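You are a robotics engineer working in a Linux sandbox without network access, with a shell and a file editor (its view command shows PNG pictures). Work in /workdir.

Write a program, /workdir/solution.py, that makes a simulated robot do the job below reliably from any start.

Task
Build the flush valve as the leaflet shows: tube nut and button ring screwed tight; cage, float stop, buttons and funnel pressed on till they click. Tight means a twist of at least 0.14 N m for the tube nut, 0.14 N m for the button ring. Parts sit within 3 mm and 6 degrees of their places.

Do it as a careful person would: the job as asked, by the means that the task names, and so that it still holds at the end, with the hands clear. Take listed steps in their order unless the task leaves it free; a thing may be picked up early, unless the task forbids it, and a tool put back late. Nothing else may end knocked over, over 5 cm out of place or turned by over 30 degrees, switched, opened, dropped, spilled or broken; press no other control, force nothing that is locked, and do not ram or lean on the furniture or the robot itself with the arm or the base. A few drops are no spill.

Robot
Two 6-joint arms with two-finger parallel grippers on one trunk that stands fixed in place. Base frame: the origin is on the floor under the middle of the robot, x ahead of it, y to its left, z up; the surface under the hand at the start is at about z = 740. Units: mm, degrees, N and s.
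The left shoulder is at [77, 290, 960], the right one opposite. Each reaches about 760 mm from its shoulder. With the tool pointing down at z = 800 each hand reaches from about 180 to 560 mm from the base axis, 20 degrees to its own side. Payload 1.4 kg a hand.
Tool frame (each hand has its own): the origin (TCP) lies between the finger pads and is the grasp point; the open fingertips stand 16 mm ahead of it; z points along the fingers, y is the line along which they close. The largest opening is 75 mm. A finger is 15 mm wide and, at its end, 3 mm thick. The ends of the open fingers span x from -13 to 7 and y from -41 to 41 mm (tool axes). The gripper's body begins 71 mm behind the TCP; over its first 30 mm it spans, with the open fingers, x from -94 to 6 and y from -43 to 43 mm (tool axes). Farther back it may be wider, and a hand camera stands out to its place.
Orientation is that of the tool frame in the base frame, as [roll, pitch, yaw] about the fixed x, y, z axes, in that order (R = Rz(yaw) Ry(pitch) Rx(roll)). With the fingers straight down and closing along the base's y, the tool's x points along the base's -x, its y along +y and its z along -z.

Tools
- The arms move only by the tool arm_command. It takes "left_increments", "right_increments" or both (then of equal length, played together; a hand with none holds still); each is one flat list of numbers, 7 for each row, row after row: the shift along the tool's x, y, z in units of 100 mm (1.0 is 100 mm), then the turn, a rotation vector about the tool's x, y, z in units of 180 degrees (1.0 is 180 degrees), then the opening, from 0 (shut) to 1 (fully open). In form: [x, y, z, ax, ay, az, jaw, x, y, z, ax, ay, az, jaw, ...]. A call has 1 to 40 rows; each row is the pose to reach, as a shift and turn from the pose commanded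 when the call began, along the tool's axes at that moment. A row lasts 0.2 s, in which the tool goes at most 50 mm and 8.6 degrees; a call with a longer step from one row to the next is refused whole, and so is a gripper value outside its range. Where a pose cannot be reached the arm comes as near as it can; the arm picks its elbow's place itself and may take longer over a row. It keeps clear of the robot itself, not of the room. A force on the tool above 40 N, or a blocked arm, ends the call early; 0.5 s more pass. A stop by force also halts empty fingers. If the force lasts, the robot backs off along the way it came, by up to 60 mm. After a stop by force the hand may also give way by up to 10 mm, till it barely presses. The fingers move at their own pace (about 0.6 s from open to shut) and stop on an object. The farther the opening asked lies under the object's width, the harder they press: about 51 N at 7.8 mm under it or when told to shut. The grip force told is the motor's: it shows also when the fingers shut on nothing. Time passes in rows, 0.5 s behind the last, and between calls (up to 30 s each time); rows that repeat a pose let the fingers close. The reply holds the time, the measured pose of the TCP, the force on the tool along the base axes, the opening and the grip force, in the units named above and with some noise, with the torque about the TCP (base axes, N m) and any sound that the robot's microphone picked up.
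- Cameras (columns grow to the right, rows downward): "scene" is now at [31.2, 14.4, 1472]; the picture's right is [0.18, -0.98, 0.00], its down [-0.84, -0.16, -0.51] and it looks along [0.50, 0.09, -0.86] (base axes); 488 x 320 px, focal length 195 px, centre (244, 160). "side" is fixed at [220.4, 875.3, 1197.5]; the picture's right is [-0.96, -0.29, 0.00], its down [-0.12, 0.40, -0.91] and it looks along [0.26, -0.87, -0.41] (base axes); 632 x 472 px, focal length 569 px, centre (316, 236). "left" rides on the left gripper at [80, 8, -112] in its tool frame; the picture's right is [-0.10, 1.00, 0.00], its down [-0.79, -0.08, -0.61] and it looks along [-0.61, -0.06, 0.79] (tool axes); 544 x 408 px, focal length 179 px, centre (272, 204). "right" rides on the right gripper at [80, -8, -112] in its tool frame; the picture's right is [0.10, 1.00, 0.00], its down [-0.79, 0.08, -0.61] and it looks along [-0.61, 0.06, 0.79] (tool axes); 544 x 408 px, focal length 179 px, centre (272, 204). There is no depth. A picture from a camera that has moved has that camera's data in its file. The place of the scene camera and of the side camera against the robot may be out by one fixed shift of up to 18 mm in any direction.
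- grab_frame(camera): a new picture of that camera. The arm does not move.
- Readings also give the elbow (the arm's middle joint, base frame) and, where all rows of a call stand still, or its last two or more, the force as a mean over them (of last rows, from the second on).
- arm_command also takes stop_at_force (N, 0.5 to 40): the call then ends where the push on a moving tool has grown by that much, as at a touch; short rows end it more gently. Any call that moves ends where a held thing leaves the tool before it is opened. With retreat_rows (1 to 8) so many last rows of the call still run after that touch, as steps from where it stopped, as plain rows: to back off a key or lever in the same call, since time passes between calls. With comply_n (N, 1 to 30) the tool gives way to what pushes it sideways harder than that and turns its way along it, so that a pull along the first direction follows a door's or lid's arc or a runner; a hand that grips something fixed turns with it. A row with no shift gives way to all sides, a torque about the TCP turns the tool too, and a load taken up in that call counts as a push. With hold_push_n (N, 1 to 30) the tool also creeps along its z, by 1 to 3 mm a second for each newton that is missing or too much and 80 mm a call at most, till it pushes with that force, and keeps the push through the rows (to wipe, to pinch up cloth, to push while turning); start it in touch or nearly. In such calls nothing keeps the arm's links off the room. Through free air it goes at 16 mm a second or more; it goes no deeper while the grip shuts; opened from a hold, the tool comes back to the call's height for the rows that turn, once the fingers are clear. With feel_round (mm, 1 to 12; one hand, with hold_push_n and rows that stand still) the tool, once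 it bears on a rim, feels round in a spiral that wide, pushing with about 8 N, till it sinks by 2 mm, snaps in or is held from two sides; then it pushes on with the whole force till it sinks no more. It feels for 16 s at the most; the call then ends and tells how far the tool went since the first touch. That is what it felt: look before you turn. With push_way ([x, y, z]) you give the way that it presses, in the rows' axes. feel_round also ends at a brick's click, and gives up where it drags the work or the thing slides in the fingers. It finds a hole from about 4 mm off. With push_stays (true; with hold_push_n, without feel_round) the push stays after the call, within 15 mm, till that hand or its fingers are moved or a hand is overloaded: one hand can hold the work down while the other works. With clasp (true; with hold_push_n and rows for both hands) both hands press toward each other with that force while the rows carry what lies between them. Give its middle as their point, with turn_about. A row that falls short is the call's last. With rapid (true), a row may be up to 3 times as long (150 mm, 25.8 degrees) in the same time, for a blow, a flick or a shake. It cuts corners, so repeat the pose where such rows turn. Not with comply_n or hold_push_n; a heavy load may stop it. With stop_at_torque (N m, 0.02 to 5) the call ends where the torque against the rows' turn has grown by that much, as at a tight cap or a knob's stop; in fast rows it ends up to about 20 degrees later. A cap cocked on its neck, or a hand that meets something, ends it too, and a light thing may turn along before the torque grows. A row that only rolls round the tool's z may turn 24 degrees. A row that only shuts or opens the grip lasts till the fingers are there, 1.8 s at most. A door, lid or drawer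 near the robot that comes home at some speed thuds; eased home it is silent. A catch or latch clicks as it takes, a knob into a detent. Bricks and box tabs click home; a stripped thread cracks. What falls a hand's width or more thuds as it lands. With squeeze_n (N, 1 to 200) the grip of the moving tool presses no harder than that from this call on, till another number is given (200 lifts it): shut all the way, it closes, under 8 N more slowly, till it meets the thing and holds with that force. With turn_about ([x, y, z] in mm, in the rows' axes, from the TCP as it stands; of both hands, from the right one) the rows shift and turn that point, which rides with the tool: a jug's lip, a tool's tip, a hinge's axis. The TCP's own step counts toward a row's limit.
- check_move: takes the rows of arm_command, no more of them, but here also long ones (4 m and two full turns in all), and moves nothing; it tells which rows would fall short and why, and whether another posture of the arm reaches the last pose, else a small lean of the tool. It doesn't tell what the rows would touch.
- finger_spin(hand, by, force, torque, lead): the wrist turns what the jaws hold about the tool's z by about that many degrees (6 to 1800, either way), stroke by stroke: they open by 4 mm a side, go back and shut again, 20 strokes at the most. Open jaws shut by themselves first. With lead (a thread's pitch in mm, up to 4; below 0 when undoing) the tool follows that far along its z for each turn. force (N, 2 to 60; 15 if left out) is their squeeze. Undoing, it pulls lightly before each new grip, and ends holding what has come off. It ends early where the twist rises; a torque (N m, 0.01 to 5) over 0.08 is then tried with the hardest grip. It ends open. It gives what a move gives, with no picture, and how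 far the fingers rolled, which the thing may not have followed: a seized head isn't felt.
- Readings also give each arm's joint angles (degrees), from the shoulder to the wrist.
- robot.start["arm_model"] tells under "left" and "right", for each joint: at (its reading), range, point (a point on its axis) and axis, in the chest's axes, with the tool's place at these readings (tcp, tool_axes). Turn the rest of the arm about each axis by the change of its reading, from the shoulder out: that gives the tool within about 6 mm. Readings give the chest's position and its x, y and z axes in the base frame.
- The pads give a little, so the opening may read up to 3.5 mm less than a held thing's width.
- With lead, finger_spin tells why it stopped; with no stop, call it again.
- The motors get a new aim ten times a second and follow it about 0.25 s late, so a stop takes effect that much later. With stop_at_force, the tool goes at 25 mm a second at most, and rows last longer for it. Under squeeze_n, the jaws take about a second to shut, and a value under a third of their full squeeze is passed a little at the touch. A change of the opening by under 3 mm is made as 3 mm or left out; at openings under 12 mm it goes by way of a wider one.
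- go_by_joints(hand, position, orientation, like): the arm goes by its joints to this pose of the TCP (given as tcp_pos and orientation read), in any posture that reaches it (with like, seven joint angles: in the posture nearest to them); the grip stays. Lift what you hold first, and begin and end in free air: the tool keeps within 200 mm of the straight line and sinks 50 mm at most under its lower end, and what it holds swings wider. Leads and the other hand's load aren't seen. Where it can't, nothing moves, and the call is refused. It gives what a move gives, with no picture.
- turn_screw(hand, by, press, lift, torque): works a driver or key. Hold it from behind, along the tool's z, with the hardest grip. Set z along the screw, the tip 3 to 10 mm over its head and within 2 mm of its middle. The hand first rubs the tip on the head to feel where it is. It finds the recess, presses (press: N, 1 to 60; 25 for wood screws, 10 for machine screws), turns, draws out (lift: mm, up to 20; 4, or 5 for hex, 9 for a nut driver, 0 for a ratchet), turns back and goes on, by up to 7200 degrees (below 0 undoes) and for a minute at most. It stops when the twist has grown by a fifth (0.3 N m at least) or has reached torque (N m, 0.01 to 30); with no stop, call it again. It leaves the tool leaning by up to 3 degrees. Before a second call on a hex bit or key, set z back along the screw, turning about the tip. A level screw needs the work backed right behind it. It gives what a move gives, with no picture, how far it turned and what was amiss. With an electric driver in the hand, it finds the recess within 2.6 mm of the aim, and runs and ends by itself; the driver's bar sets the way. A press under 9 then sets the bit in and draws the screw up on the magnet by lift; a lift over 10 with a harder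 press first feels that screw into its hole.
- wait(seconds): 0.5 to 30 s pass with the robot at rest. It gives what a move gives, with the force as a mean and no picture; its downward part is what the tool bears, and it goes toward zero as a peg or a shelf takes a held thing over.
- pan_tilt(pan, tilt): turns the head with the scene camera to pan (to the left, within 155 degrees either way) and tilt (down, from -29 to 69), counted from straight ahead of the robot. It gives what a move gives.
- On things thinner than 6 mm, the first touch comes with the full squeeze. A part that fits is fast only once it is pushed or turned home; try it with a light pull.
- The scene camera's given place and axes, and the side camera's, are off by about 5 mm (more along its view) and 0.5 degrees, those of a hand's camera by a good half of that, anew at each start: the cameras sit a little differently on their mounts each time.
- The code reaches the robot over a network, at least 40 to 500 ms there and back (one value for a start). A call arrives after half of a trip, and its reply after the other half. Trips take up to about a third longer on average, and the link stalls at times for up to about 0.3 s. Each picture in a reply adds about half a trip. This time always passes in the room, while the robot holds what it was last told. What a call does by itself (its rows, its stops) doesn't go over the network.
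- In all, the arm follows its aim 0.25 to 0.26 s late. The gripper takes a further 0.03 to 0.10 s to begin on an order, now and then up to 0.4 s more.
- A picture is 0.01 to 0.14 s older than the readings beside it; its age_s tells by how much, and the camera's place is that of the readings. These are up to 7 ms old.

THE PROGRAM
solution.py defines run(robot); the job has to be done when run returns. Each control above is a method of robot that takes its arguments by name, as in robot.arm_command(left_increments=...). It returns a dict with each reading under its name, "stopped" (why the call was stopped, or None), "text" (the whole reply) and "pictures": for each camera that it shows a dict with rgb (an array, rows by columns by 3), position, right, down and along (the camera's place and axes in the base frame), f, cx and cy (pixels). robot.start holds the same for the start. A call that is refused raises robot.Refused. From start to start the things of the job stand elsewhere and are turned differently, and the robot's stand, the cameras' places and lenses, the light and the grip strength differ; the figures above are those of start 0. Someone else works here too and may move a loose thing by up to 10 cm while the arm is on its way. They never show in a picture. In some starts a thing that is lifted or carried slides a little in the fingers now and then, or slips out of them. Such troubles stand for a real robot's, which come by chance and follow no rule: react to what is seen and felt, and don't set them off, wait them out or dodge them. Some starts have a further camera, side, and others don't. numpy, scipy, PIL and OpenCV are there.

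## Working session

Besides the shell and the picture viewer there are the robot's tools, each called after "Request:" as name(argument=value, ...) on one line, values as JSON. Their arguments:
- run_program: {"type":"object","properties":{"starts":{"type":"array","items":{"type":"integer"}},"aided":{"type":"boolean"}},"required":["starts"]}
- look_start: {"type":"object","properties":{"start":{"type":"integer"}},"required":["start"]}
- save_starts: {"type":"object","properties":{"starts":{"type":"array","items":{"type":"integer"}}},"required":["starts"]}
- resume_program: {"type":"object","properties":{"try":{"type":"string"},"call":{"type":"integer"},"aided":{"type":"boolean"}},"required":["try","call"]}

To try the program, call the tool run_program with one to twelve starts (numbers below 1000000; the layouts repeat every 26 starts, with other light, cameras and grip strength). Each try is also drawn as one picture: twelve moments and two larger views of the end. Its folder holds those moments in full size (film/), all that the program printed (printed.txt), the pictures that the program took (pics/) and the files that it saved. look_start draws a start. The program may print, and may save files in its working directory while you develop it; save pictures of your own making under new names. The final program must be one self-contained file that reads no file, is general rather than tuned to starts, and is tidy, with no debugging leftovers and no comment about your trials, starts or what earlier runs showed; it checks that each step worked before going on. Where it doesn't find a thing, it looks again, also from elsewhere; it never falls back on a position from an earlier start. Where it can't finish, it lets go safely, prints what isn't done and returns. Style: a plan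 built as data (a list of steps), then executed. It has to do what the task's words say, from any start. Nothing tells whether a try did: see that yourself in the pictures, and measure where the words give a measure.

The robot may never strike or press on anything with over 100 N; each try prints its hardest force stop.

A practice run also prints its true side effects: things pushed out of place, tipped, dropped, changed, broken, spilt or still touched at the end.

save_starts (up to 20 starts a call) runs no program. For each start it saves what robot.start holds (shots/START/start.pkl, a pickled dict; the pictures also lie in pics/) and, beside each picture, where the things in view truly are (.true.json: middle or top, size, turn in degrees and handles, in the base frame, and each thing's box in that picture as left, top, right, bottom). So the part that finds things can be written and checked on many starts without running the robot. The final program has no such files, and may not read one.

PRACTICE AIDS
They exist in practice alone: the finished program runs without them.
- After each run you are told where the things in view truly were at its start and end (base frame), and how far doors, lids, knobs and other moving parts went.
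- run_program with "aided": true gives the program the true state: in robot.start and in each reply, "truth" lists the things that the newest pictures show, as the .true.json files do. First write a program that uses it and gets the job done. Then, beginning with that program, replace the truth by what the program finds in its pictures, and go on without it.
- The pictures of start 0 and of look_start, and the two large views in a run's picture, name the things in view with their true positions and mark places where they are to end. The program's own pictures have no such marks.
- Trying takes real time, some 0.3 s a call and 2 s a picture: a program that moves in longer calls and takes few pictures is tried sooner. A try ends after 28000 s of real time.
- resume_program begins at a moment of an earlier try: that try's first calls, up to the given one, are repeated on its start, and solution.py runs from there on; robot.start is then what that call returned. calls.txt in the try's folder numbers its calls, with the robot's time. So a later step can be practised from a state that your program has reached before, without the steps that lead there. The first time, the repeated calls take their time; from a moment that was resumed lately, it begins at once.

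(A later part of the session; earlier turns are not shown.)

```bash
cd /workdir && cat src/g_scene.py
```

```text
# ---------------------------------------------------------------- the scene

def best_first(merit):
    order = np.argsort(-merit, axis=None)
    return order[np.isfinite(merit.flat[order])]


class Scene:
    """What stands where, and the moves and views that this leaves free."""

    def __init__(self, robot):
        self.robot = robot
        self.belief = Belief([*SHAPES, 'left camera', 'right camera', 'head'])
        self.arms = Arms(robot, self.belief)
        self.fixtures, self.table, self.leaflet, self.site = [], None, None, None
        self.held = {}          # hand: the part that it grips, and the grasp
        self.random = np.random.default_rng(0)
        self.mounts = {hand: inv(self.arms.read_pose(hand)) @ Picture(robot.start['pictures'][hand]).stated
                       for hand in SIDE}
        for hand, mount in self.mounts.items():
            self.belief.put(hand + ' camera', hand, mount, spread([2, 2, 5], 0.3), mount)

    def parts(self):
        return [name for name in SHAPES if name in self.belief]

    def root(self, name):
        """The hand that carries a part, or None."""
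        while name not in (None, *SIDE):
            name = self.belief.parent[name]
        return name

    def arm_solids(self, hand, q, opening=None):
        """The solids of an arm and their poses at the readings q; with an opening given, of the empty hand."""
        belief = self.belief
        frames = [belief.base(hand) @ T for T in links(hand, q + belief.bend(hand, q))]
        held = [(SHAPES[name], frames[-1] @ inv(belief[hand]) @ belief[name])
                for name in self.parts() if self.root(name) == hand and opening is None]
        solids = gripper(hand, opening or round(self.arms.opening(hand)))
        return [(solid, frames[-1]) for solid in solids] + held + [(solid, frames[k]) for k, solid in ARM_LINKS]

    def other_arm(self, hand):
        return self.arm_solids(OTHER[hand], self.arms.joints(OTHER[hand]))

    def standing(self, but=()):
        return self.fixtures + [(SHAPES[name], self.belief[name]) for name in self.parts()
                                if name not in but and not self.root(name)]

    def room(self, hand, q, obstacles, opening=None, arm=None):
        """The gap that the arm keeps at each of the readings q; arm is the other arm's solids.

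        With an opening given the hand is at work, and its fingertips may come closer than the rest.
        """
        solids, least = self.arm_solids(hand, q, opening), np.full(len(q), FAR)
        for k, (solid, poses) in enumerate(solids):
            near = obstacles + [(TRUNK, np.eye(4))] * (k < len(solids) - len(ARM_LINKS))
            gaps = np.minimum(clearance(solid, poses, near), headroom(solid, poses))
            least = np.minimum(least, 3 * gaps + 1.5 if opening and k == 0 else gaps)
            if arm:
                least = np.minimum(least, clearance(solid, poses, arm, ARM_MARGIN))
        return least

    def ease_of(self, hand, poses, obstacles, opening, rise, strict=True, arm=None):
        """How comfortably the hand works at each pose and up to rise mm above it; -inf where it can't."""
        merit, flat = np.full(poses.shape[:-2], -np.inf), poses.reshape(-1, 4, 4)
        k = np.flatnonzero((flat[:, 2, 2] < 0.1) & (abs(flat[:, 2, 1]) < 0.55))
        q, raised = self.belief.reach(hand, flat[k]), self.belief.reach(hand, lifted(flat[k], rise))
        margin = np.minimum(joint_margin(q), joint_margin(raised))
        margin[abs(q - raised).max(1) > 60] = 0
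        keep = (margin > (7 if strict else 1)) & np.all([headroom(solid, flat[k]) > 0.5 for solid in gripper(hand, opening)], axis=0)
        k, margin = k[keep], margin[keep]
        gap = self.room(hand, q[keep], obstacles, opening, self.other_arm(hand) if self.busy(OTHER[hand]) else arm)
        slant = ((180 - tilt(flat[k])) / 40) ** 2 + 4 * abs(flat[k, 2, 1])
        merit.flat[k] = np.where(gap > (3 if strict else 0.5), -12 / gap.clip(0.5, 15) - 12 / margin.clip(1, 30) - slant, -np.inf)
        return merit

    def grasp_merits(self, hand, name, T, spare, rise, obstacles, strict):
        """Rates every grasp and heading for the part at T."""
        every, clear = grasps(name)
        merit = np.full(clear.shape, -np.inf)
        for width in {g.width for g in every}:
            rows = [k for k, g in enumerate(every) if g.width == width and clear[k].any()]
            poses = T @ np.array([every[k].tool(HEADINGS) for k in rows])
            usable = clear[rows]
            rated = np.full(usable.shape, -np.inf)
            rated[usable] = self.ease_of(hand, poses[usable], obstacles, every[rows[0]].opening(spare), rise, strict)
            merit[rows] = rated
        return merit

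    def route(self, hand, goal):
        """Joint stations that lead to the goal in free air, or None; it climbs from both ends till they can be joined."""
        belief, obstacles, arm = self.belief, self.standing(), self.other_arm(hand)
        ends = np.array([self.arms.joints(hand), goal])
        gaps, places, known = self.room(hand, ends, obstacles, arm=arm), belief.tool(hand, ends)[:, :3, 3], {}

        def free(a, b, margin):
            key = a.tobytes() + b.tobytes(), margin
            if key not in known:
                q = np.linspace(a, b, int(abs(b - a).max() / 2.5) + 3)
                away = norm(belief.tool(hand, q)[:, None, :3, 3] - places, axis=2)
                wanted = np.minimum(margin, (gaps - 1.5 + margin / 150 * away).min(1))
                known[key] = (self.room(hand, q, obstacles, arm=arm) >= wanted).all()
            return known[key]

        def climb(q, margin, jitter):
            chain = [q]
            for rise in (30, 50, 60, 70):
                T = belief.tool(hand, chain[-1])
                steps = np.r_[[belief.reach(hand, shift(z=rise) @ T)], chain[-1] + self.random.normal(0, jitter, (40, 6))]
                steps = steps.clip(JOINT_MIN + 3, JOINT_MAX - 3)
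                gain = (belief.tool(hand, steps)[:, 2, 3] - T[2, 3]).clip(None, rise)
                merit = gain + 2 * self.room(hand, steps, obstacles, arm=arm) - norm(steps - chain[-1], axis=1) / 4
                chain += list(islice((q for q in steps[best_first(merit)[:6]] if free(chain[-1], q, margin)), 1))
            return chain

        if gaps[1] < 0:
            return None
        if free(*ends, 18):
            return [goal]
        for margin, jitter in ((18, 4), (18, 8), (18, 14), (14, 20), (12, 8), (12, 14), (10, 25), (10, 25)):
            out, back = (climb(q, margin, jitter) for q in ends)
            for i, j in sorted(np.ndindex(len(out), len(back)), key=sum):
                if free(out[i], back[j], margin):
                    way = out[:i + 1] + back[j::-1]
                    for k in range(len(way) - 2, 0, -1):
                        if free(way[k - 1], way[k + 1], margin):
                            del way[k]
                    return way[1:]
        return None

    def above(self, hand, T):
        """The lowest pose straight over T at which the hand has room to swing, open and shut, or else the roomiest."""
        poses = shift(z=np.arange(0, 200, 15)) @ T
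        q = self.belief.reach(hand, poses)
        gaps = self.room(hand, q, self.standing(), arm=self.other_arm(hand))
        passable = np.logical_and.accumulate((joint_margin(q) > 2) & (gaps > gaps[0] - 1.5))
        if not self.busy(hand):
            gaps = np.minimum(gaps, clearance(MITTEN, poses, self.standing()) + 8)
        return poses[np.where(passable, gaps.clip(None, 14), -np.inf).argmax()]

    def travel(self, hand, T, opening=None):
        """Takes the hand to T through free air, and the other hand out of its way if need be."""
        arms, belief = self.arms, self.belief
        first = self.above(hand, belief[hand])
        if first[2, 3] > belief[hand][2, 3] + 1:
            arms.line(hand, first, mm=25, hold=0)
        if opening:
            arms.grip(hand, opening)
        last = self.above(hand, T)
        way = self.route(hand, belief.reach(hand, last))
        if way is None and not self.busy(OTHER[hand]) and not self.parked(OTHER[hand]) and T is not PARK[hand]:
            self.park(OTHER[hand])
            way = self.route(hand, belief.reach(hand, last))
        if way is None:
            raise NoWay('no free way for the %s hand' % hand)
        arms.sweep(hand, way)
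        if last[2, 3] > T[2, 3] + 1:
            arms.line(hand, T, mm=20)

    def busy(self, hand):
        return hand in self.held

    def parked(self, hand):
        return norm((self.belief[hand] - PARK[hand])[:3, 3]) < 50

    def park(self, hand):
        if not self.parked(hand) and not self.busy(hand):
            self.travel(hand, PARK[hand])

    def make_way(self, hand, poses, opening=None):
        """Parks the other hand if it is near where this one is going to work."""
        solids = self.arm_solids(hand, self.belief.reach(hand, np.array(poses)), opening)
        if min(clearance(solid, T, self.other_arm(hand), ARM_MARGIN).min() for solid, T in solids) < 18:
            self.park(OTHER[hand])

    def views(self, hand, point, merit, distances=(130, 170, 220), but=(), arm=None):
        """The poses from which the hand's camera sees the point, best first; merit rates the directions to the camera."""
        mount = self.belief.local[hand + ' camera']
        rays = np.array([(turn('y', -a) @ turn('x', b))[:3, 2]
                         for a, b in ((14, -28), (14, 28), (33, -38), (33, 38), (0, -40), (0, 40))])
        spots = mount[:3, 3] + np.multiply.outer(distances, rays).reshape(-1, 3)
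        heading, lean = np.mgrid[-180:180:15, -25:81:13].reshape(2, -1)
        poses = (shift(*point) @ down(heading, lean)[:, None] @ shift(*-spots.T)).reshape(-1, 4, 4)
        poses = np.r_[poses, [self.belief[hand]]]
        q = self.belief.reach(hand, poses)
        eyes, seen = carry(poses, mount[:3, 3]), carry(inv(poses @ mount), point)
        score = merit(unit(eyes - point)) - np.log(seen[:, 2].clip(1)) - norm(q - self.arms.joints(hand), axis=1) / 400
        score[-1] += 0.3 if (abs(seen[-1, :2]) / [0.9, 0.6] < seen[-1, 2]).all() else -np.inf
        keep = (joint_margin(q) > 6) & np.isfinite(score) & (abs(q[:, 0]) < 100)
        arm = self.other_arm(hand) if arm is None else arm
        for solid, T in self.standing(but) + arm[1:2]:
            if solid.distance(carry(inv(T), point)) > 0:
                keep[keep] = ~solid.hides(carry(inv(T), eyes[keep]), carry(inv(T), point))
        keep[-1] &= not any(solid.hides(mount[None, :3, 3], carry(inv(poses[-1]), point))[0]
                            for solid, _ in self.arm_solids(hand, q[-1])[:2])
        order = best_first(np.where(keep, score, -np.inf))
        for first in range(0, len(order), 60):
            batch = order[first:first + 60]
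            yield from poses[batch[self.room(hand, q[batch], self.standing(), arm=arm) > 15]][::4]

    def go_and_see(self, hand, point, merit, **options):
        """Takes the hand to the best view of the point that it can get to; tells whether there was one."""
        for T in islice(self.views(hand, point, merit, **options), 3):
            try:
                if norm(log(inv(T) @ self.belief[hand])) > 1e-3:
                    self.travel(hand, T)
                return True
            except NoWay:
                continue
        return False

    def frame(self, camera):
        return Picture(self.robot.grab_frame(camera=camera)['pictures'][camera])

    def shoot(self, hand):
        """A picture taken with the arm at rest; the camera's stated place tells where the arm has crept to."""
        for _ in range(4):
            picture, before = self.frame(hand), self.belief[hand]
            self.belief.read(hand, joints_for(hand, picture.stated @ inv(self.mounts[hand])))
            if norm((self.belief[hand] - before)[:3, 3]) < 0.7:
                break
        return picture

    def look(self, hand, *doubts):
        """Takes a picture and fits the belief to it; returns how well it bears out each part in view."""
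        return self.study(self.shoot(hand), hand, *doubts)

    def study(self, picture, hand, *doubts):
        """For doubts, each a part and a spread, it also tries whether these parts have moved by so much."""
        solids = {name: (SHAPES[name], COLOUR[name]) for name in self.parts()}
        own, other = gripper(hand, round(self.arms.opening(hand)))[:2], self.other_arm(hand)
        other = other[:3] + other[-len(ARM_LINKS):]

        @lru_cache(maxsize=1)
        def placed(belief):
            return {name: (SHAPES[name], belief[name]) for name in solids}, [(solid, belief[hand]) for solid in own]

        def screens(belief, name):
            parts, fingers = placed(belief)
            return [v for n, v in parts.items() if n != name] + fingers + other

        belief, rating = align(self.belief, picture, hand + ' camera', solids, screens)
        doubts = [doubt for doubt in doubts if doubt[0] in rating and rating[doubt[0]][1] < 0.7]
        if doubts:
            loose = self.belief.copy()
            for doubt in doubts:
                loose.loosen(*doubt)
            loose, second = align(loose, picture, hand + ' camera', solids, screens)
            if any(second[name][1] > max(rating[name][1] + 0.12, FAIR) for name, *_ in doubts if name in second):
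                belief, rating = loose, second
        self.belief.become(belief)
        return rating

    def calibrate(self, hand, picture):
        """Fits the camera's place on the hand to the outline of the empty fingers."""
        fingers = {hand: (Fingers(self.arms.opening(hand)), 'dark')}
        belief, rating = align(self.belief, picture, hand + ' camera', fingers, lambda *_: [])
        if rating[hand][1] > 0.7:
            self.belief.become(belief)
        return rating[hand][1] > 0.7


PARK = {hand: shift(200, 450 * side, 1000) @ down(20 * side, 0) for hand, side in SIDE.items()}
```

```bash
cd /workdir && cat src/i_skills.py
```

```text
# ---------------------------------------------------------------- handling parts

WORK_ROOM = Solid(box((-100, 135), (-70, 70), (-10, 300)), box((-120, 180), (-115, 115), (33, 300)))
CARRYING_GRIP, HARDEST_GRIP = 35, 200


def pairing(name, pick, place):
    """The best grasp for both ends of a move: its merit, its index and the index of its heading at the pick."""
    total = pick + (place if name in KEYED else place.max(1, keepdims=True))
    return total.max(), *np.unravel_index(total.argmax(), total.shape)


class Handler(Finder):
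    """Picks parts up and puts them down."""

    def __init__(self, robot):
        super().__init__(robot)
        self.whim = 0.0         # chance in the choice of grasps, so that attempts differ; from 1 on, cramped ones will do

    def level(self, name):
        """A part's pose; a round part is turned about its axis till its x points ahead, or down if it lies."""
        T = self.belief[name]
        return T if name in KEYED else T @ turn('z', 180 + bearing(T[2, :2]) if lying(T) else bearing(T[0, :2]))

    def merits(self, name, T, spare=6, rise=40, strict=True):
        """For each hand, the merit of every grasp and heading on the part at T."""
        obstacles, count = self.standing([name]), len(grasps(name)[0])
        return {hand: self.grasp_merits(hand, name, T, spare, rise, obstacles, strict and self.whim < 1)
                + self.whim * self.random.normal(size=(count, 1)) for hand in SIDE}

    # ------------------------------------------------------------ room on the table

    def free_spots(self, name, lasting):
        """Spots with room for a part, in turn within reach of both hands and of each; lasting ones spare the site."""
        spots = np.mgrid[200:620:15, -570:571:15].reshape(2, -1).T.astype(float)
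        points = np.c_[spots, np.full(len(spots), TABLE + 8)]
        gaps = [solid.distance(carry(inv(T), points)) - 12 * (carry(T, solid.extremes)[:, 2].max() > TABLE + 40)
                for solid, T in self.standing([name]) + [(WORK_ROOM, self.site)] * lasting]
        gap = np.min(gaps + [self.inside_table(spots) + 15], axis=0)
        gap -= norm(SHAPES[name].extremes[:, :2], axis=1).max()
        merit = np.where(gap > 12, gap.clip(0, 45), -np.inf) - norm(spots - self.belief[name][:2, 3], axis=1) / 30
        reach = np.array([norm(spots - shoulder(hand)[:2], axis=1) for hand in SIDE])
        left, right = (abs(reach - 360) - 50).clip(0)
        both, chosen = (reach.max(0) - 450).clip(0) / 2 + (280 - reach.min(0)).clip(0), []
        for cost in (both, left, right, both, left, right):
            for k in best_first(merit - cost)[:1]:
                chosen.append(spots[k])
                merit[norm(spots - spots[k], axis=1) < 70] = -np.inf
        return chosen

    def stages(self, name, lasting=False):
        """Free poses for a part on the table, in batches: standing, then lying or turned."""
        spots, (upright, *others) = self.free_spots(name, lasting), rests(name)
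        turned = [upright] if name in KEYED else [R for R in others if lying(R)]
        yield [shift(*spot) @ R for spot in spots for R in [upright] + [R for R in others if not lying(R)] * lasting]
        yield [shift(*spot) @ turn('z', yaw) @ R for spot in spots[:3] for R in turned for yaw in range(0, 360, 45)]

    def crowding(self, site):
        """The parts that lie where the valve would stand at that site."""
        return [name for name in self.parts() if name != 'foot' and not self.belief.parent[name]
                and WORK_ROOM.distance(carry(inv(site) @ self.belief[name], SHAPES[name].extremes)).min() < 0]

    def choose_site(self):
        """Where the foot shall stand: across the robot, with the socket well within reach of one hand."""
        options = []
        for hand, side in SIDE.items():
            for x, y in np.mgrid[280:501:15, 30:241:15].reshape(2, -1).T:
                site = shift(x, y * side, TABLE) @ turn('z', 90 * side)
                near = norm(carry(site, [SOCKET_X, 0, 0])[:2] - shoulder(hand)[:2])
                far = norm(site[:2, 3] - shoulder(OTHER[hand])[:2])
                if (290 < near < 385 and self.inside_table(carry(site, SHAPES['foot'].corners)[:, :2]).min() > 25
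                        and clearance(WORK_ROOM, site[None], self.fixtures)[0] > 0):
                    options.append((abs(near - 330) / 25 + max(far - 450, 0) / 50 + len(self.crowding(site)), site))
        if not options:
            raise Trouble('there is no room on the table')
        return min(options, key=lambda option: option[0])[1]

    # ------------------------------------------------------------ taking

    def confirm(self, hand, name):
        """Makes sure that a part is still about where it is believed to be."""
        if not any(self.sees(hand, name) for _ in range(2)):
            self.lose(self.bottom(name))
            raise Trouble('the %s is not where it was' % name)

    def miss(self, hand, T):
        return (self.belief[hand] - T)[:3, 3]

    def grasp_pose(self, name, grasp, heading):
        """Where the tool has to be to grasp the part as it is now believed to rest."""
        T = self.level(name)
        if name not in KEYED and tilt(T) < 20:
            T = shift(*carry(T, [0, 0, grasp.height])) @ shift(z=-grasp.height)
        return T @ grasp.tool(heading)

    def close_on(self, hand, name, grasp, heading, squeeze):
        """Brings the open hand down round a part and shuts it."""
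        arms = self.arms
        for _ in range(4):
            arms.line(hand, self.grasp_pose(name, grasp, heading), mm=16)
            self.confirm(hand, name)
            miss = self.miss(hand, self.grasp_pose(name, grasp, heading))
            if norm(miss) > 15 or (abs(miss) < [1.3, 1.3, 1.5]).all():
                break
        if norm(miss) > 4:
            raise Trouble('the %s hand does not get round the %s' % (hand, name))
        self.held[hand] = name, grasp
        arms.grip(hand, 0, squeeze)
        if not -6 < arms.opening(hand) - grasp.width < 2:
            raise Trouble('the fingers missed the %s' % name)

    def seize(self, hand, name, grasp, heading, squeeze, spare=6):
        """Goes to a part, makes sure that it is still there, and shuts the hand on it."""
        arms, target = self.arms, self.grasp_pose(name, grasp, heading)
        over = carry(self.belief[name], SHAPES[name].extremes)[:, 2].max() - target[2, 3] + 16
        self.make_way(hand, [target, shift(z=40) @ target], grasp.opening(spare))
        self.travel(hand, lifted(target, min(over + 14, 60)), grasp.opening(spare))
        self.confirm(hand, name)
        target = self.grasp_pose(name, grasp, heading)
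        if norm(self.miss(hand, target)[:2]) > 2.5:
            arms.line(hand, lifted(target, min(over + 4, 55)))
        self.close_on(hand, name, grasp, heading, squeeze)

    def take(self, hand, name, grasp):
        """Takes in that the fingers have centred the part and now carry it."""
        belief = self.belief
        belief.attach(name, hand)
        belief.loosen(name, spread([0.4, 2, 0.3], [2, 0.6, 0.6 if name in KEYED else 2]), grasp.pads)
        belief.pin(name, lambda T: np.r_[carry(T, [0, 0, grasp.height])[1], T[1, 2]], [0.2, 0.01])

    def pick(self, hand, name, grasp, heading):
        self.seize(hand, name, grasp, heading, SQUEEZE.get(name, CARRYING_GRIP))
        self.take(hand, name, grasp)
        self.arms.line(hand, shift(z=30) @ self.belief[hand], mm=20)
        self.check_held(hand)

    def check_held(self, hand, viewers=(), doubts=()):
        """Looks at the part in the fingers, allowing for its having slid."""
        name, grasp = self.held[hand]
        if self.arms.opening(hand) < grasp.width - 7:
            raise Trouble('the %s has slipped out of the fingers' % name)
        for viewer in (hand, *viewers):
            slide = spread([4, 0.2, 4], [0.5, 6, 1])
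            rating = self.look(viewer, (name, slide, grasp.pads), *doubts)
            if viewer == hand and name in rating and rating[name][1] < FAIR:
                self.look(hand, (name, 2.5 * slide, grasp.pads))

    # ------------------------------------------------------------ putting down

    def tool_for(self, name, T):
        """The tool's pose that puts the held part at T."""
        return T @ inv(self.belief.local[name])

    def best_turn(self, hand, T, rise):
        """The merit and the turn about its axis with which the held part is best put at T."""
        name, grasp = self.held[hand]
        turns = turn('z', np.zeros(1) if name in KEYED else np.arange(0, 360, 5.0))
        poses = self.tool_for(name, shift(z=2.5) @ T @ turns)
        merit = self.ease_of(hand, poses, self.standing(), grasp.opening(4), rise, strict=False)
        return merit.max(), turns[merit.argmax()]

    def spin_for(self, hand, T, rise):
        merit, spin = self.best_turn(hand, T, rise)
        if not np.isfinite(merit):
            raise Trouble('the %s cannot be put there as it is held' % self.held[hand][0])
        return spin

    def carry_to(self, hand, T):
        name, grasp = self.held[hand]
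        self.make_way(hand, [self.tool_for(name, T)])
        self.travel(hand, self.tool_for(name, T))
        self.belief.loosen(name, spread([0.5, 0.1, 0.5], [0.1, 1, 0.1]), grasp.pads)

    def let_go(self, hand, rise=35):
        arms = self.arms
        arms.line(hand, self.belief[hand], hold=2)
        arms.grip(hand, self.held.pop(hand)[1].opening(4))
        arms.line(hand, lifted(self.belief[hand], rise), mm=20)

    def put_down(self, hand, T):
        arms, belief, name = self.arms, self.belief, self.held[hand][0]
        T = T @ self.spin_for(hand, T, 40)
        self.carry_to(hand, shift(z=25) @ T)
        self.check_held(hand)
        arms.line(hand, self.tool_for(name, shift(z=6) @ T), mm=16)
        arms.line(hand, self.tool_for(name, shift(z=-2.5) @ T), mm=4, touch=True)
        belief.attach(name, None)
        belief.loosen(name, spread([1, 1, 2], 2))
        self.settle(name)
        self.let_go(hand)
        self.confirm(hand, name)

    def put_aside(self, hand):
        """Puts the held part down wherever that is easiest."""
        for batch in self.stages(self.held[hand][0]):
            rated = [(self.best_turn(hand, T, 40)[0], T) for T in batch]
            merit, T = max(rated, key=lambda option: option[0], default=(-np.inf, None))
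            if np.isfinite(merit):
                return self.put_down(hand, T)
        raise Trouble('there is no place to put the %s down' % self.held[hand][0])

    # ------------------------------------------------------------ whole moves

    def next_move(self, name, goals):
        """The first move on the best way to one of the goals, by way of the table if need be.

        A goal is a pose (None for the part's seat) with its merits.  Returns the hand, the grasp, its heading, the pose
        to take the part to, and whether that is a goal.
        """
        start, staged = self.merits(name, self.level(name)), []
        nodes = ends = [(T, merits, 0.0) for T, merits in goals]
        for batch in ([], *self.stages(name)):
            staged += [(T, self.merits(name, T)) for T in batch]
            for _ in range(2):
                nodes = ends + [(T, m, max(worth + pairing(name, m[h], n[h])[0] - 3 for _, n, worth in nodes for h in SIDE))
                                for T, m in staged]
            total, hand, T, merits, worth = max(((worth + pairing(name, start[h], m[h])[0], h, T, m, worth)
                                                 for T, m, worth in nodes for h in SIDE), key=lambda option: option[0])
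            if total > (-16 if batch else -8):
                break
        if not np.isfinite(total):
            raise Trouble('no grasp brings the %s nearer to its place' % name)
        _, k, heading = pairing(name, start[hand], merits[hand])
        return hand, grasps(name)[0][k], HEADINGS[heading], T, worth == 0

    def fetch(self, name, goals):
        """Leaves the part in a hand that can take it to one of the goals(); returns that hand and goal."""
        for _ in range(4):
            if name in self.unproven:
                self.check_ends(name)
            hand, grasp, heading, T, last = self.next_move(name, goals())
            self.pick(hand, name, grasp, heading)
            if last:
                return hand, T
            self.put_down(hand, T)
        raise Trouble('the %s does not get into a good grasp' % name)

    def move(self, name, poses):
        """Takes a part to one of these poses on the table."""
        self.put_down(*self.fetch(name, lambda: [(T, self.merits(name, T)) for T in poses]))

    def clear_away(self, name):
        """Takes a part off the site, if it can be done, in the way that it rests or upright."""
        rest = tilt(self.belief[name])
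        self.move(name, [T for batch in self.stages(name, lasting=True) for T in batch
                         if tilt(T) < 1 or abs(tilt(T) - rest) < 10][:14])
```

```bash
cd /workdir && cat src/j_build.py
```

```text
# ---------------------------------------------------------------- building

@dataclass(frozen=True)
class Fit:
    """A part, the part on which it sits, and its seat (x, z) there.

    stops are the heights over the seat at which it meets something, each with the play that it has there.
    """
    part: str
    base: str
    seat: tuple
    stops: tuple
    finish: str = 'rest'

    @property
    def clear(self):
        """The height over the seat at which the part is free of everything."""
        return self.stops[0][0] + 10 * (self.part == 'nut')


SHOVED = 'foot', spread([4, 4, 0.1], [0.3, 0.3, 5])
PUSHES = 8, 15, 20, 24, 28, 31, 34
SPIRAL = np.array([0.6 * np.sqrt(k) * turn('z', 137.5 * k)[:2, 0] for k in (0, *range(14))])
SCREW_STEP, PITCH = 3, 2.0
STIFF, TIGHT = 0.1, 0.2       # N m; the second leaves the 0.14 asked for after the arm's own friction


class Builder(Handler):
    """Puts parts together."""

    def __init__(self, robot):
        super().__init__(robot)
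        self.fast = set()       # the parts that have clicked or are tight

    def seat(self, fit, height=0.0):
        T = self.belief[fit.base] @ shift(fit.seat[0], 0, fit.seat[1] + height)
        if fit.part == 'cover':
            T = T @ turn('z', bearing(carry(inv(T) @ self.belief['tube'], [0, 0, 130])))
        return T

    def offset(self, fit):
        """The part's pose seen from its seat."""
        return inv(self.seat(fit)) @ self.belief[fit.part]

    def height(self, fit):
        return self.offset(fit)[2, 3]

    def stray(self, fit, aside=(0, 0)):
        """How far the part's mouth, or the cover's eye, is from where it has to pass, or from that far aside of it."""
        points = np.array([[0, 0, 0]] + [[SOCKET_X, 0, 8]] * (fit.part == 'cover'))
        return norm((carry(self.offset(fit), points) - points)[:, :2] - aside, axis=1).max()

    def goal(self, fit):
        """The merits of the grasps for putting the part on; one that has to click is held nearly from above."""
        unfit = [[-np.inf if not g.mounts else -(g.lean / 25) ** 4 * (fit.finish == 'click')] for g in grasps(fit.part)[0]]
        return {hand: merit + unfit for hand, merit in self.merits(fit.part, self.seat(fit), 4, fit.clear + 15).items()}

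    def watch(self, hand, fit, poses):
        """Puts the other hand's camera where it sees the joint from the side, across this hand's own view.

        Returns the hands that watch.
        """
        viewer, belief = OTHER[hand], self.belief
        point = self.seat(fit, fit.stops[-1][0] + 4)[:3, 3]
        own = unit((carry(poses[-1], belief.local[hand + ' camera'][:3, 3]) - point)[:2])
        arm = [solid for T in poses for solid in self.arm_solids(hand, belief.reach(hand, T))]
        below = ['foot'] + [name for name in self.parts() if norm(belief[name][:2, 3] - point[:2]) < 15]

        def merit(towards):
            across = abs(unit(towards[:, :2]) @ [own[1], -own[0]])
            return 1.5 * across.clip(0, 0.8) - 1.5 * (abs(towards[:, 2] - 0.3) - 0.12).clip(0)

        if self.go_and_see(viewer, point, merit, but=below, arm=arm):
            return [viewer]
        self.make_way(hand, poses)
        return []

    def jostle(self, fit, grasp):
        """Allows for what a touch between the parts may have done."""
        self.belief.loosen('foot', spread([0.7, 0.7, 0.02], [0.05, 0.05, 0.7]))
        self.belief.loosen(fit.part, spread([0.3, 0.05, 0.3], [0.3, 1, 0.2]), grasp.pads)
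        if fit.part == 'nut':
            self.belief.loosen('tube', spread(0.05, [0.4, 0.4, 0]))

    def hover(self, hand, fit):
        """Brings the held part over its seat, wherever the valve stands by now; returns its turn and who watches."""
        for _ in range(3):
            seat, top = self.seat(fit), shift(z=fit.clear + 15)
            spin = self.spin_for(hand, seat, fit.clear + 15)
            self.carry_to(hand, seat @ top @ spin)
            viewers = self.watch(hand, fit, [self.tool_for(fit.part, T @ spin) for T in (seat, seat @ top)])
            self.check_held(hand)
            if not any(self.sees(viewer, 'foot') for viewer in (*viewers, hand)):
                self.relocate()
            elif norm((self.seat(fit) - seat)[:3, 3]) < 12:
                return spin, viewers
        raise Trouble('the %s does not get over its seat' % fit.part)

    def bring_on(self, hand, fit):
        """Lowers the held part past each of its stops; where it bears on one, it tries again in a spiral round there."""
        arms = self.arms
        spin, viewers = self.hover(hand, fit)

        def move_to(height, aside, **options):
            arms.line(hand, self.tool_for(fit.part, self.seat(fit, height) @ shift(*aside) @ spin), **options)
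            if arms.loaded[hand]:
                self.jostle(fit, self.held[hand][1])
            self.check_held(hand, viewers, [SHOVED])

        arms.heard = ''
        for height, play in fit.stops:
            threaded = fit.finish == 'screw' and height == fit.stops[-1][0]
            for aside in play * SPIRAL:
                for _ in range(3):
                    move_to(height + 3.5, aside, mm=8)
                    if self.stray(fit, aside) < 0.6 * play:
                        break
                move_to(height - 7.5, aside, mm=2.5, hold=2, touch=True)
                if self.height(fit) < height + (2 if threaded else -3):
                    break
            else:
                raise Trouble('the %s does not go on' % fit.part)
        return viewers

    def lower(self, hand, fit):
        """Slides the held part down to its seat."""
        spin = turn('z', bearing(self.offset(fit)[:2, 0]))
        for _ in range(3):
            if self.arms.line(hand, self.tool_for(fit.part, self.seat(fit, -2) @ spin), mm=5, touch=True,
                              stop_at_force=15, may_stop=True):
                break
        self.jostle(fit, self.held[hand][1])

    def press(self, hand, fit):
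        """Presses the held part home, harder and harder till it clicks."""
        arms = self.arms
        q, point, force = arms.commanded(hand), self.belief.local[fit.part][:3, 3], 0
        arms.grip(hand, 0, HARDEST_GRIP)
        for push in PUSHES:
            if 'snap' in arms.heard or not arms.bear(hand, q, point, np.linspace(force, push, 3)[1:], may_stop=True):
                break
            force = push
        if force:
            arms.bear(hand, arms.joints(hand), point, np.linspace(force, 0, 5)[1:] * arms.loaded[hand], hold=1)
        if 'snap' in arms.heard:
            self.fast.add(fit.part)
        self.jostle(fit, self.held[hand][1])

    def leave(self, hand, fit, viewers=()):
        """Lets go of a part that is on its base, and looks how it sits; tells whether it is seen there."""
        belief = self.belief
        spin = turn('z', bearing((inv(belief[fit.base]) @ belief[fit.part])[:2, 0]))
        height = max(self.height(fit), 0)
        likely = 0 if fit.finish == 'rest' or fit.part in self.fast else min(height, fit.stops[-1][0])
        belief.put(fit.part, fit.base, shift(fit.seat[0], 0, fit.seat[1] + likely) @ spin, spread([0.4, 0.4, 1], 1))
        self.let_go(hand, rise=25)
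        ratings = [self.look(viewer, SHOVED, (fit.part, spread([0.1, 0.1, 3 + min(height, 15)], 0.1)))
                   for viewer in (hand, *viewers)]
        return any(rating[fit.part][1] > FAIR for rating in ratings if fit.part in rating)

    def regrip(self, fit):
        """Takes a part that is on its base from above; returns the hand."""
        merits = self.merits(fit.part, self.level(fit.part), 4, 25, strict=False)
        steep = np.array([[-(g.lean / 15) ** 2] for g in grasps(fit.part)[0]])
        hand = max(SIDE, key=lambda h: (merits[h] + steep).max())
        merit, k, heading = pairing(fit.part, merits[hand], steep)
        if not np.isfinite(merit):
            raise Trouble('the %s cannot be gripped in its place' % fit.part)
        grasp = grasps(fit.part)[0][k]
        self.seize(hand, fit.part, grasp, HEADINGS[heading], SQUEEZE.get(fit.part, CARRYING_GRIP), 4)
        self.take(hand, fit.part, grasp)
        return hand

    def stroke(self, fit):
        """The hand, the grasp and the headings, clockwise, of the longest turn on the part where it is."""
        T, every, options = shift(*self.belief[fit.part][:3, 3]), grasps(fit.part)[0], []
        for hand, merit in self.merits(fit.part, T, 6, 12).items():
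            for k in np.flatnonzero((np.isfinite(merit).sum(1) > 1) & (not self.busy(hand))):
                q = self.belief.reach(hand, T @ every[k].tool(HEADINGS))
                for first in range(len(HEADINGS)):
                    worth, i = 0, first
                    while merit[k, i] > -6 and abs(q[i] - q[min(i + 1, first)]).max() < 40 and first - i < 11:
                        worth, i = worth + 1 / (1 - 0.4 * min(merit[k, i], 0)), i - 1
                    if first - i > 2:
                        options.append((worth, hand, every[k], HEADINGS[first] - np.arange(0, 15 * (first - i - 1) + 1, SCREW_STEP)))
        if not options:
            raise Trouble('there is no room to turn the %s' % fit.part)
        return max(options, key=lambda option: option[0])[1:]

    def hold_foot(self, hand, poses):
        """Grips the foot by its rod, clear of the other hand at these poses."""
        arm = [solid for q in self.belief.reach(OTHER[hand], poses) for solid in self.arm_solids(OTHER[hand], q, 60)]
        holds = [Grasp(lean, 42, 16, 4, x=ROD_X) for lean in range(-60, 61, 5)]
        merit = self.ease_of(hand, self.belief['foot'] @ np.array([g.tool(HEADINGS) for g in holds]), self.standing(),
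                             holds[0].opening(6), 70, arm=arm)
        for k, heading in zip(*np.unravel_index(best_first(merit)[:1], merit.shape)):
            self.seize(hand, 'foot', holds[k], HEADINGS[heading], HARDEST_GRIP)

    def twist(self, hand, fit, headings):
        """Turns the gripped part through the headings till it stiffens, then on in small steps till it is tight.

        If no hand holds the foot, a push keeps it still.  Returns the headings that were passed.
        """
        arms, grasp = self.arms, self.held[hand][1]
        point, (push, firm) = grasp.pads[:3, 3], (6, 6) if self.busy(OTHER[hand]) else (18, 28)
        path = self.belief.reach(hand, self.grasp_pose(fit.part, grasp, headings))
        q, last, twists = arms.lead(hand, path), len(path) - 1, []
        arms.bear(hand, q[0], point, np.linspace(0, push, 4)[1:], hold=0)
        if not arms.bear(hand, q[last % 2::2], point, push, stop_at_torque=STIFF, may_stop=True):
            last, push = norm(path - arms.joints(hand), axis=1).argmin(), firm
            q = path - path[last] + arms.joints(hand)
            arms.bear(hand, q[last], point, np.linspace(0, push, 5)[1:], hold=0)
            for last in range(len(q))[last + 1:last + 15]:
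                arms.bear(hand, q[last], point, push, hold=1)
                twists.append(arms.load(hand)[5])
                if twists[-1] > 0.4 or sum(twists[-4:]) > 4 * 0.28:
                    break
        elif arms.load(hand)[5] > TIGHT:
            twists = [arms.steady_load(hand, 4)[5]] * 4
        if twists and (twists[-1] > 0.4 or sum(twists[-4:]) > 4 * TIGHT):
            self.fast.add(fit.part)
        arms.bear(hand, arms.joints(hand), point, np.linspace(push, 0, 5)[1:], hold=0)
        return headings[:last + 1]

    def screw(self, fit):
        """Turns the part stroke by stroke till it is tight; a light grip on the nut slips before its thread strips."""
        arms, belief, planned, turned = self.arms, self.belief, None, 0
        squeeze = 30 if fit.part == 'nut' else HARDEST_GRIP
        while turned < 1450 and fit.part not in self.fast:
            if planned is None or (abs(log(inv(planned) @ belief['foot'])) > spread(8, 10)).any():
                hand, grasp, headings = self.stroke(fit)
                poses = self.grasp_pose(fit.part, grasp, headings[::5])
                if fit.part == 'nut' and not self.busy(OTHER[hand]):
                    self.hold_foot(OTHER[hand], np.r_[poses, lifted(poses[:1], 60)])
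                self.make_way(hand, poses, grasp.opening(6))
                self.seize(hand, fit.part, grasp, headings[0], squeeze)
                planned = belief['foot']
            else:
                arms.jaw[hand] = grasp.opening(6)
                arms.follow(hand, lifted(self.grasp_pose(fit.part, grasp, passed[::-1]), 12), mm=20)
                self.confirm(hand, fit.part)
                self.close_on(hand, fit.part, grasp, headings[0], squeeze)
            passed = self.twist(hand, fit, headings)
            self.let_go(hand, 12)
            turned += np.ptp(passed) + SCREW_STEP
            belief.local[fit.part] = shift(z=-min(PITCH * np.ptp(passed) / 360, self.height(fit))) @ belief.local[fit.part]
            belief.loosen('foot', spread([2, 2, 0.02], [0.05, 0.05, 3]))
            belief.loosen(fit.part, spread([0.1, 0.1, 0.3], 0.3))
            seen = self.sees(hand, fit.part)
        if self.busy(OTHER[hand]):
            self.let_go(OTHER[hand])
            seen = self.sees(OTHER[hand], 'foot')
        if not seen:
            self.lose('foot')

    def mount(self, fit):
        """Puts a part on and makes it fast, going on from where an earlier attempt has left it."""
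        belief, hand, viewers = self.belief, None, []
        if belief.parent[fit.part] != fit.base:
            hand, _ = self.fetch(fit.part, lambda: [(None, self.goal(fit))])
            viewers = self.bring_on(hand, fit)
        elif fit.finish != 'screw' and fit.part not in self.fast:
            hand = self.regrip(fit)
        if hand:
            if fit.finish == 'click':
                self.press(hand, fit)
            elif fit.finish == 'rest':
                self.lower(hand, fit)
            self.leave(hand, fit, viewers)
        if fit.finish == 'screw' and fit.part not in self.fast:
            self.screw(fit)
        if fit.finish != 'rest' and fit.part not in self.fast:
            raise Trouble('the %s %s' % (fit.part, 'is not tight' if fit.finish == 'screw' else 'has not clicked'))
        if fit.finish == 'rest' and self.height(fit) > 2.5:
            raise Trouble('the %s sits too high' % fit.part)
        belief.pin(fit.part, lambda T: T[2, 3:] - fit.seat[1], [0.3])

    def prepare(self):
        """Stands the foot where both hands can work on it, with room round it."""
        if self.site is None:
            self.site = self.choose_site()
        for name in self.crowding(self.site):
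            self.clear_away(name)
        if (abs(log(inv(self.site) @ self.belief['foot'])) > spread(15, 12)).any():
            self.move('foot', [self.site])

    def free_hands(self, fit=None):
        """Gets rid of what the hands hold: a part that is on its base stays there, another goes back on the table."""
        arms, belief = self.arms, self.belief
        for hand, (name, grasp) in list(self.held.items()):
            arms.grip(hand, 0, SQUEEZE.get(name, CARRYING_GRIP))
            gone = arms.opening(hand) < grasp.width - 7
            lined_up = fit and fit.part == name and self.stray(fit) < 5
            if belief.parent[name] != hand:
                self.let_go(hand)
                if gone:
                    self.lose(self.bottom(name))
            elif lined_up and (gone or self.height(fit) < fit.stops[0][0] - 3):
                if not self.leave(hand, fit) and gone:
                    self.dropped(name)
            elif gone:
                self.dropped(name)
                self.let_go(hand)
            else:
                arms.line(hand, shift(z=20) @ belief[hand], mm=10)
                self.put_aside(hand)

    def attempt(self, action, *fit):
        """Tries a step several times and tells if it worked; each try begins with empty hands and a look for what is lost."""
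        for count in range(7):
            self.whim = min(count / 3, 1)
            try:
                self.free_hands(*fit)
                if count > 1:
                    for hand in SIDE:
                        self.park(hand)
                if self.table is not None:
                    self.search(*(f.part for f in fit))
                action(*fit)
                return True
            except (Trouble, self.robot.Refused) as trouble:
                print('Trouble:', trouble)
        return False

    def withdraw(self, fit=None):
        """Empties the hands and takes them clear of the work."""
        for hand in SIDE:
            for action in (lambda: self.free_hands(fit), lambda: self.park(hand)):
                with suppress(Trouble, self.robot.Refused):
                    action()


PLAN = [
    Fit('tube', 'foot', (SOCKET_X, 16), ((18, 1.1),)),
    Fit('nut', 'tube', (0, 8), ((116, 1.2), (7, 1)), 'screw'),
    Fit('seal', 'foot', (0, 16), ((56, 1.4),)),
    Fit('piston', 'foot', (0, 30), ((42, 1.4),)),
    Fit('ring float', 'piston', (0, 4), ((64, 2),)),
    Fit('cage', 'foot', (0, 16), ((82, 4), (8, 1.5)), 'click'),
    Fit('side float', 'foot', (ROD_X, 50), ((50, 1.4),)),
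    Fit('float stop', 'foot', (ROD_X, 90), ((10, 1.6),), 'click'),
    Fit('cover', 'cage', (0, 92), ((34, 1.4), (8, 2))),
    Fit('button ring', 'cover', (0, 14), ((8, 0.8),), 'screw'),
    Fit('small button', 'cover', (GREEN_X, 22), ((9, 1.5),), 'click'),
    Fit('large button', 'cover', (BLUE_X, 22), ((9, 1.5),), 'click'),
    Fit('funnel', 'tube', (0, 124), ((10, 1),), 'click'),
]


def run(robot):
    builder, undone, fit = Builder(robot), list(PLAN), None
    if builder.attempt(builder.survey) and builder.attempt(builder.prepare):
        for fit in PLAN:
            if builder.attempt(builder.mount, fit):
                undone.remove(fit)
            elif builder.belief.parent.get(fit.part) != fit.base:
                break
    builder.withdraw(fit)
    print('Not done: ' + ', '.join(fit.part for fit in undone) if undone else 'The valve is built.')
```

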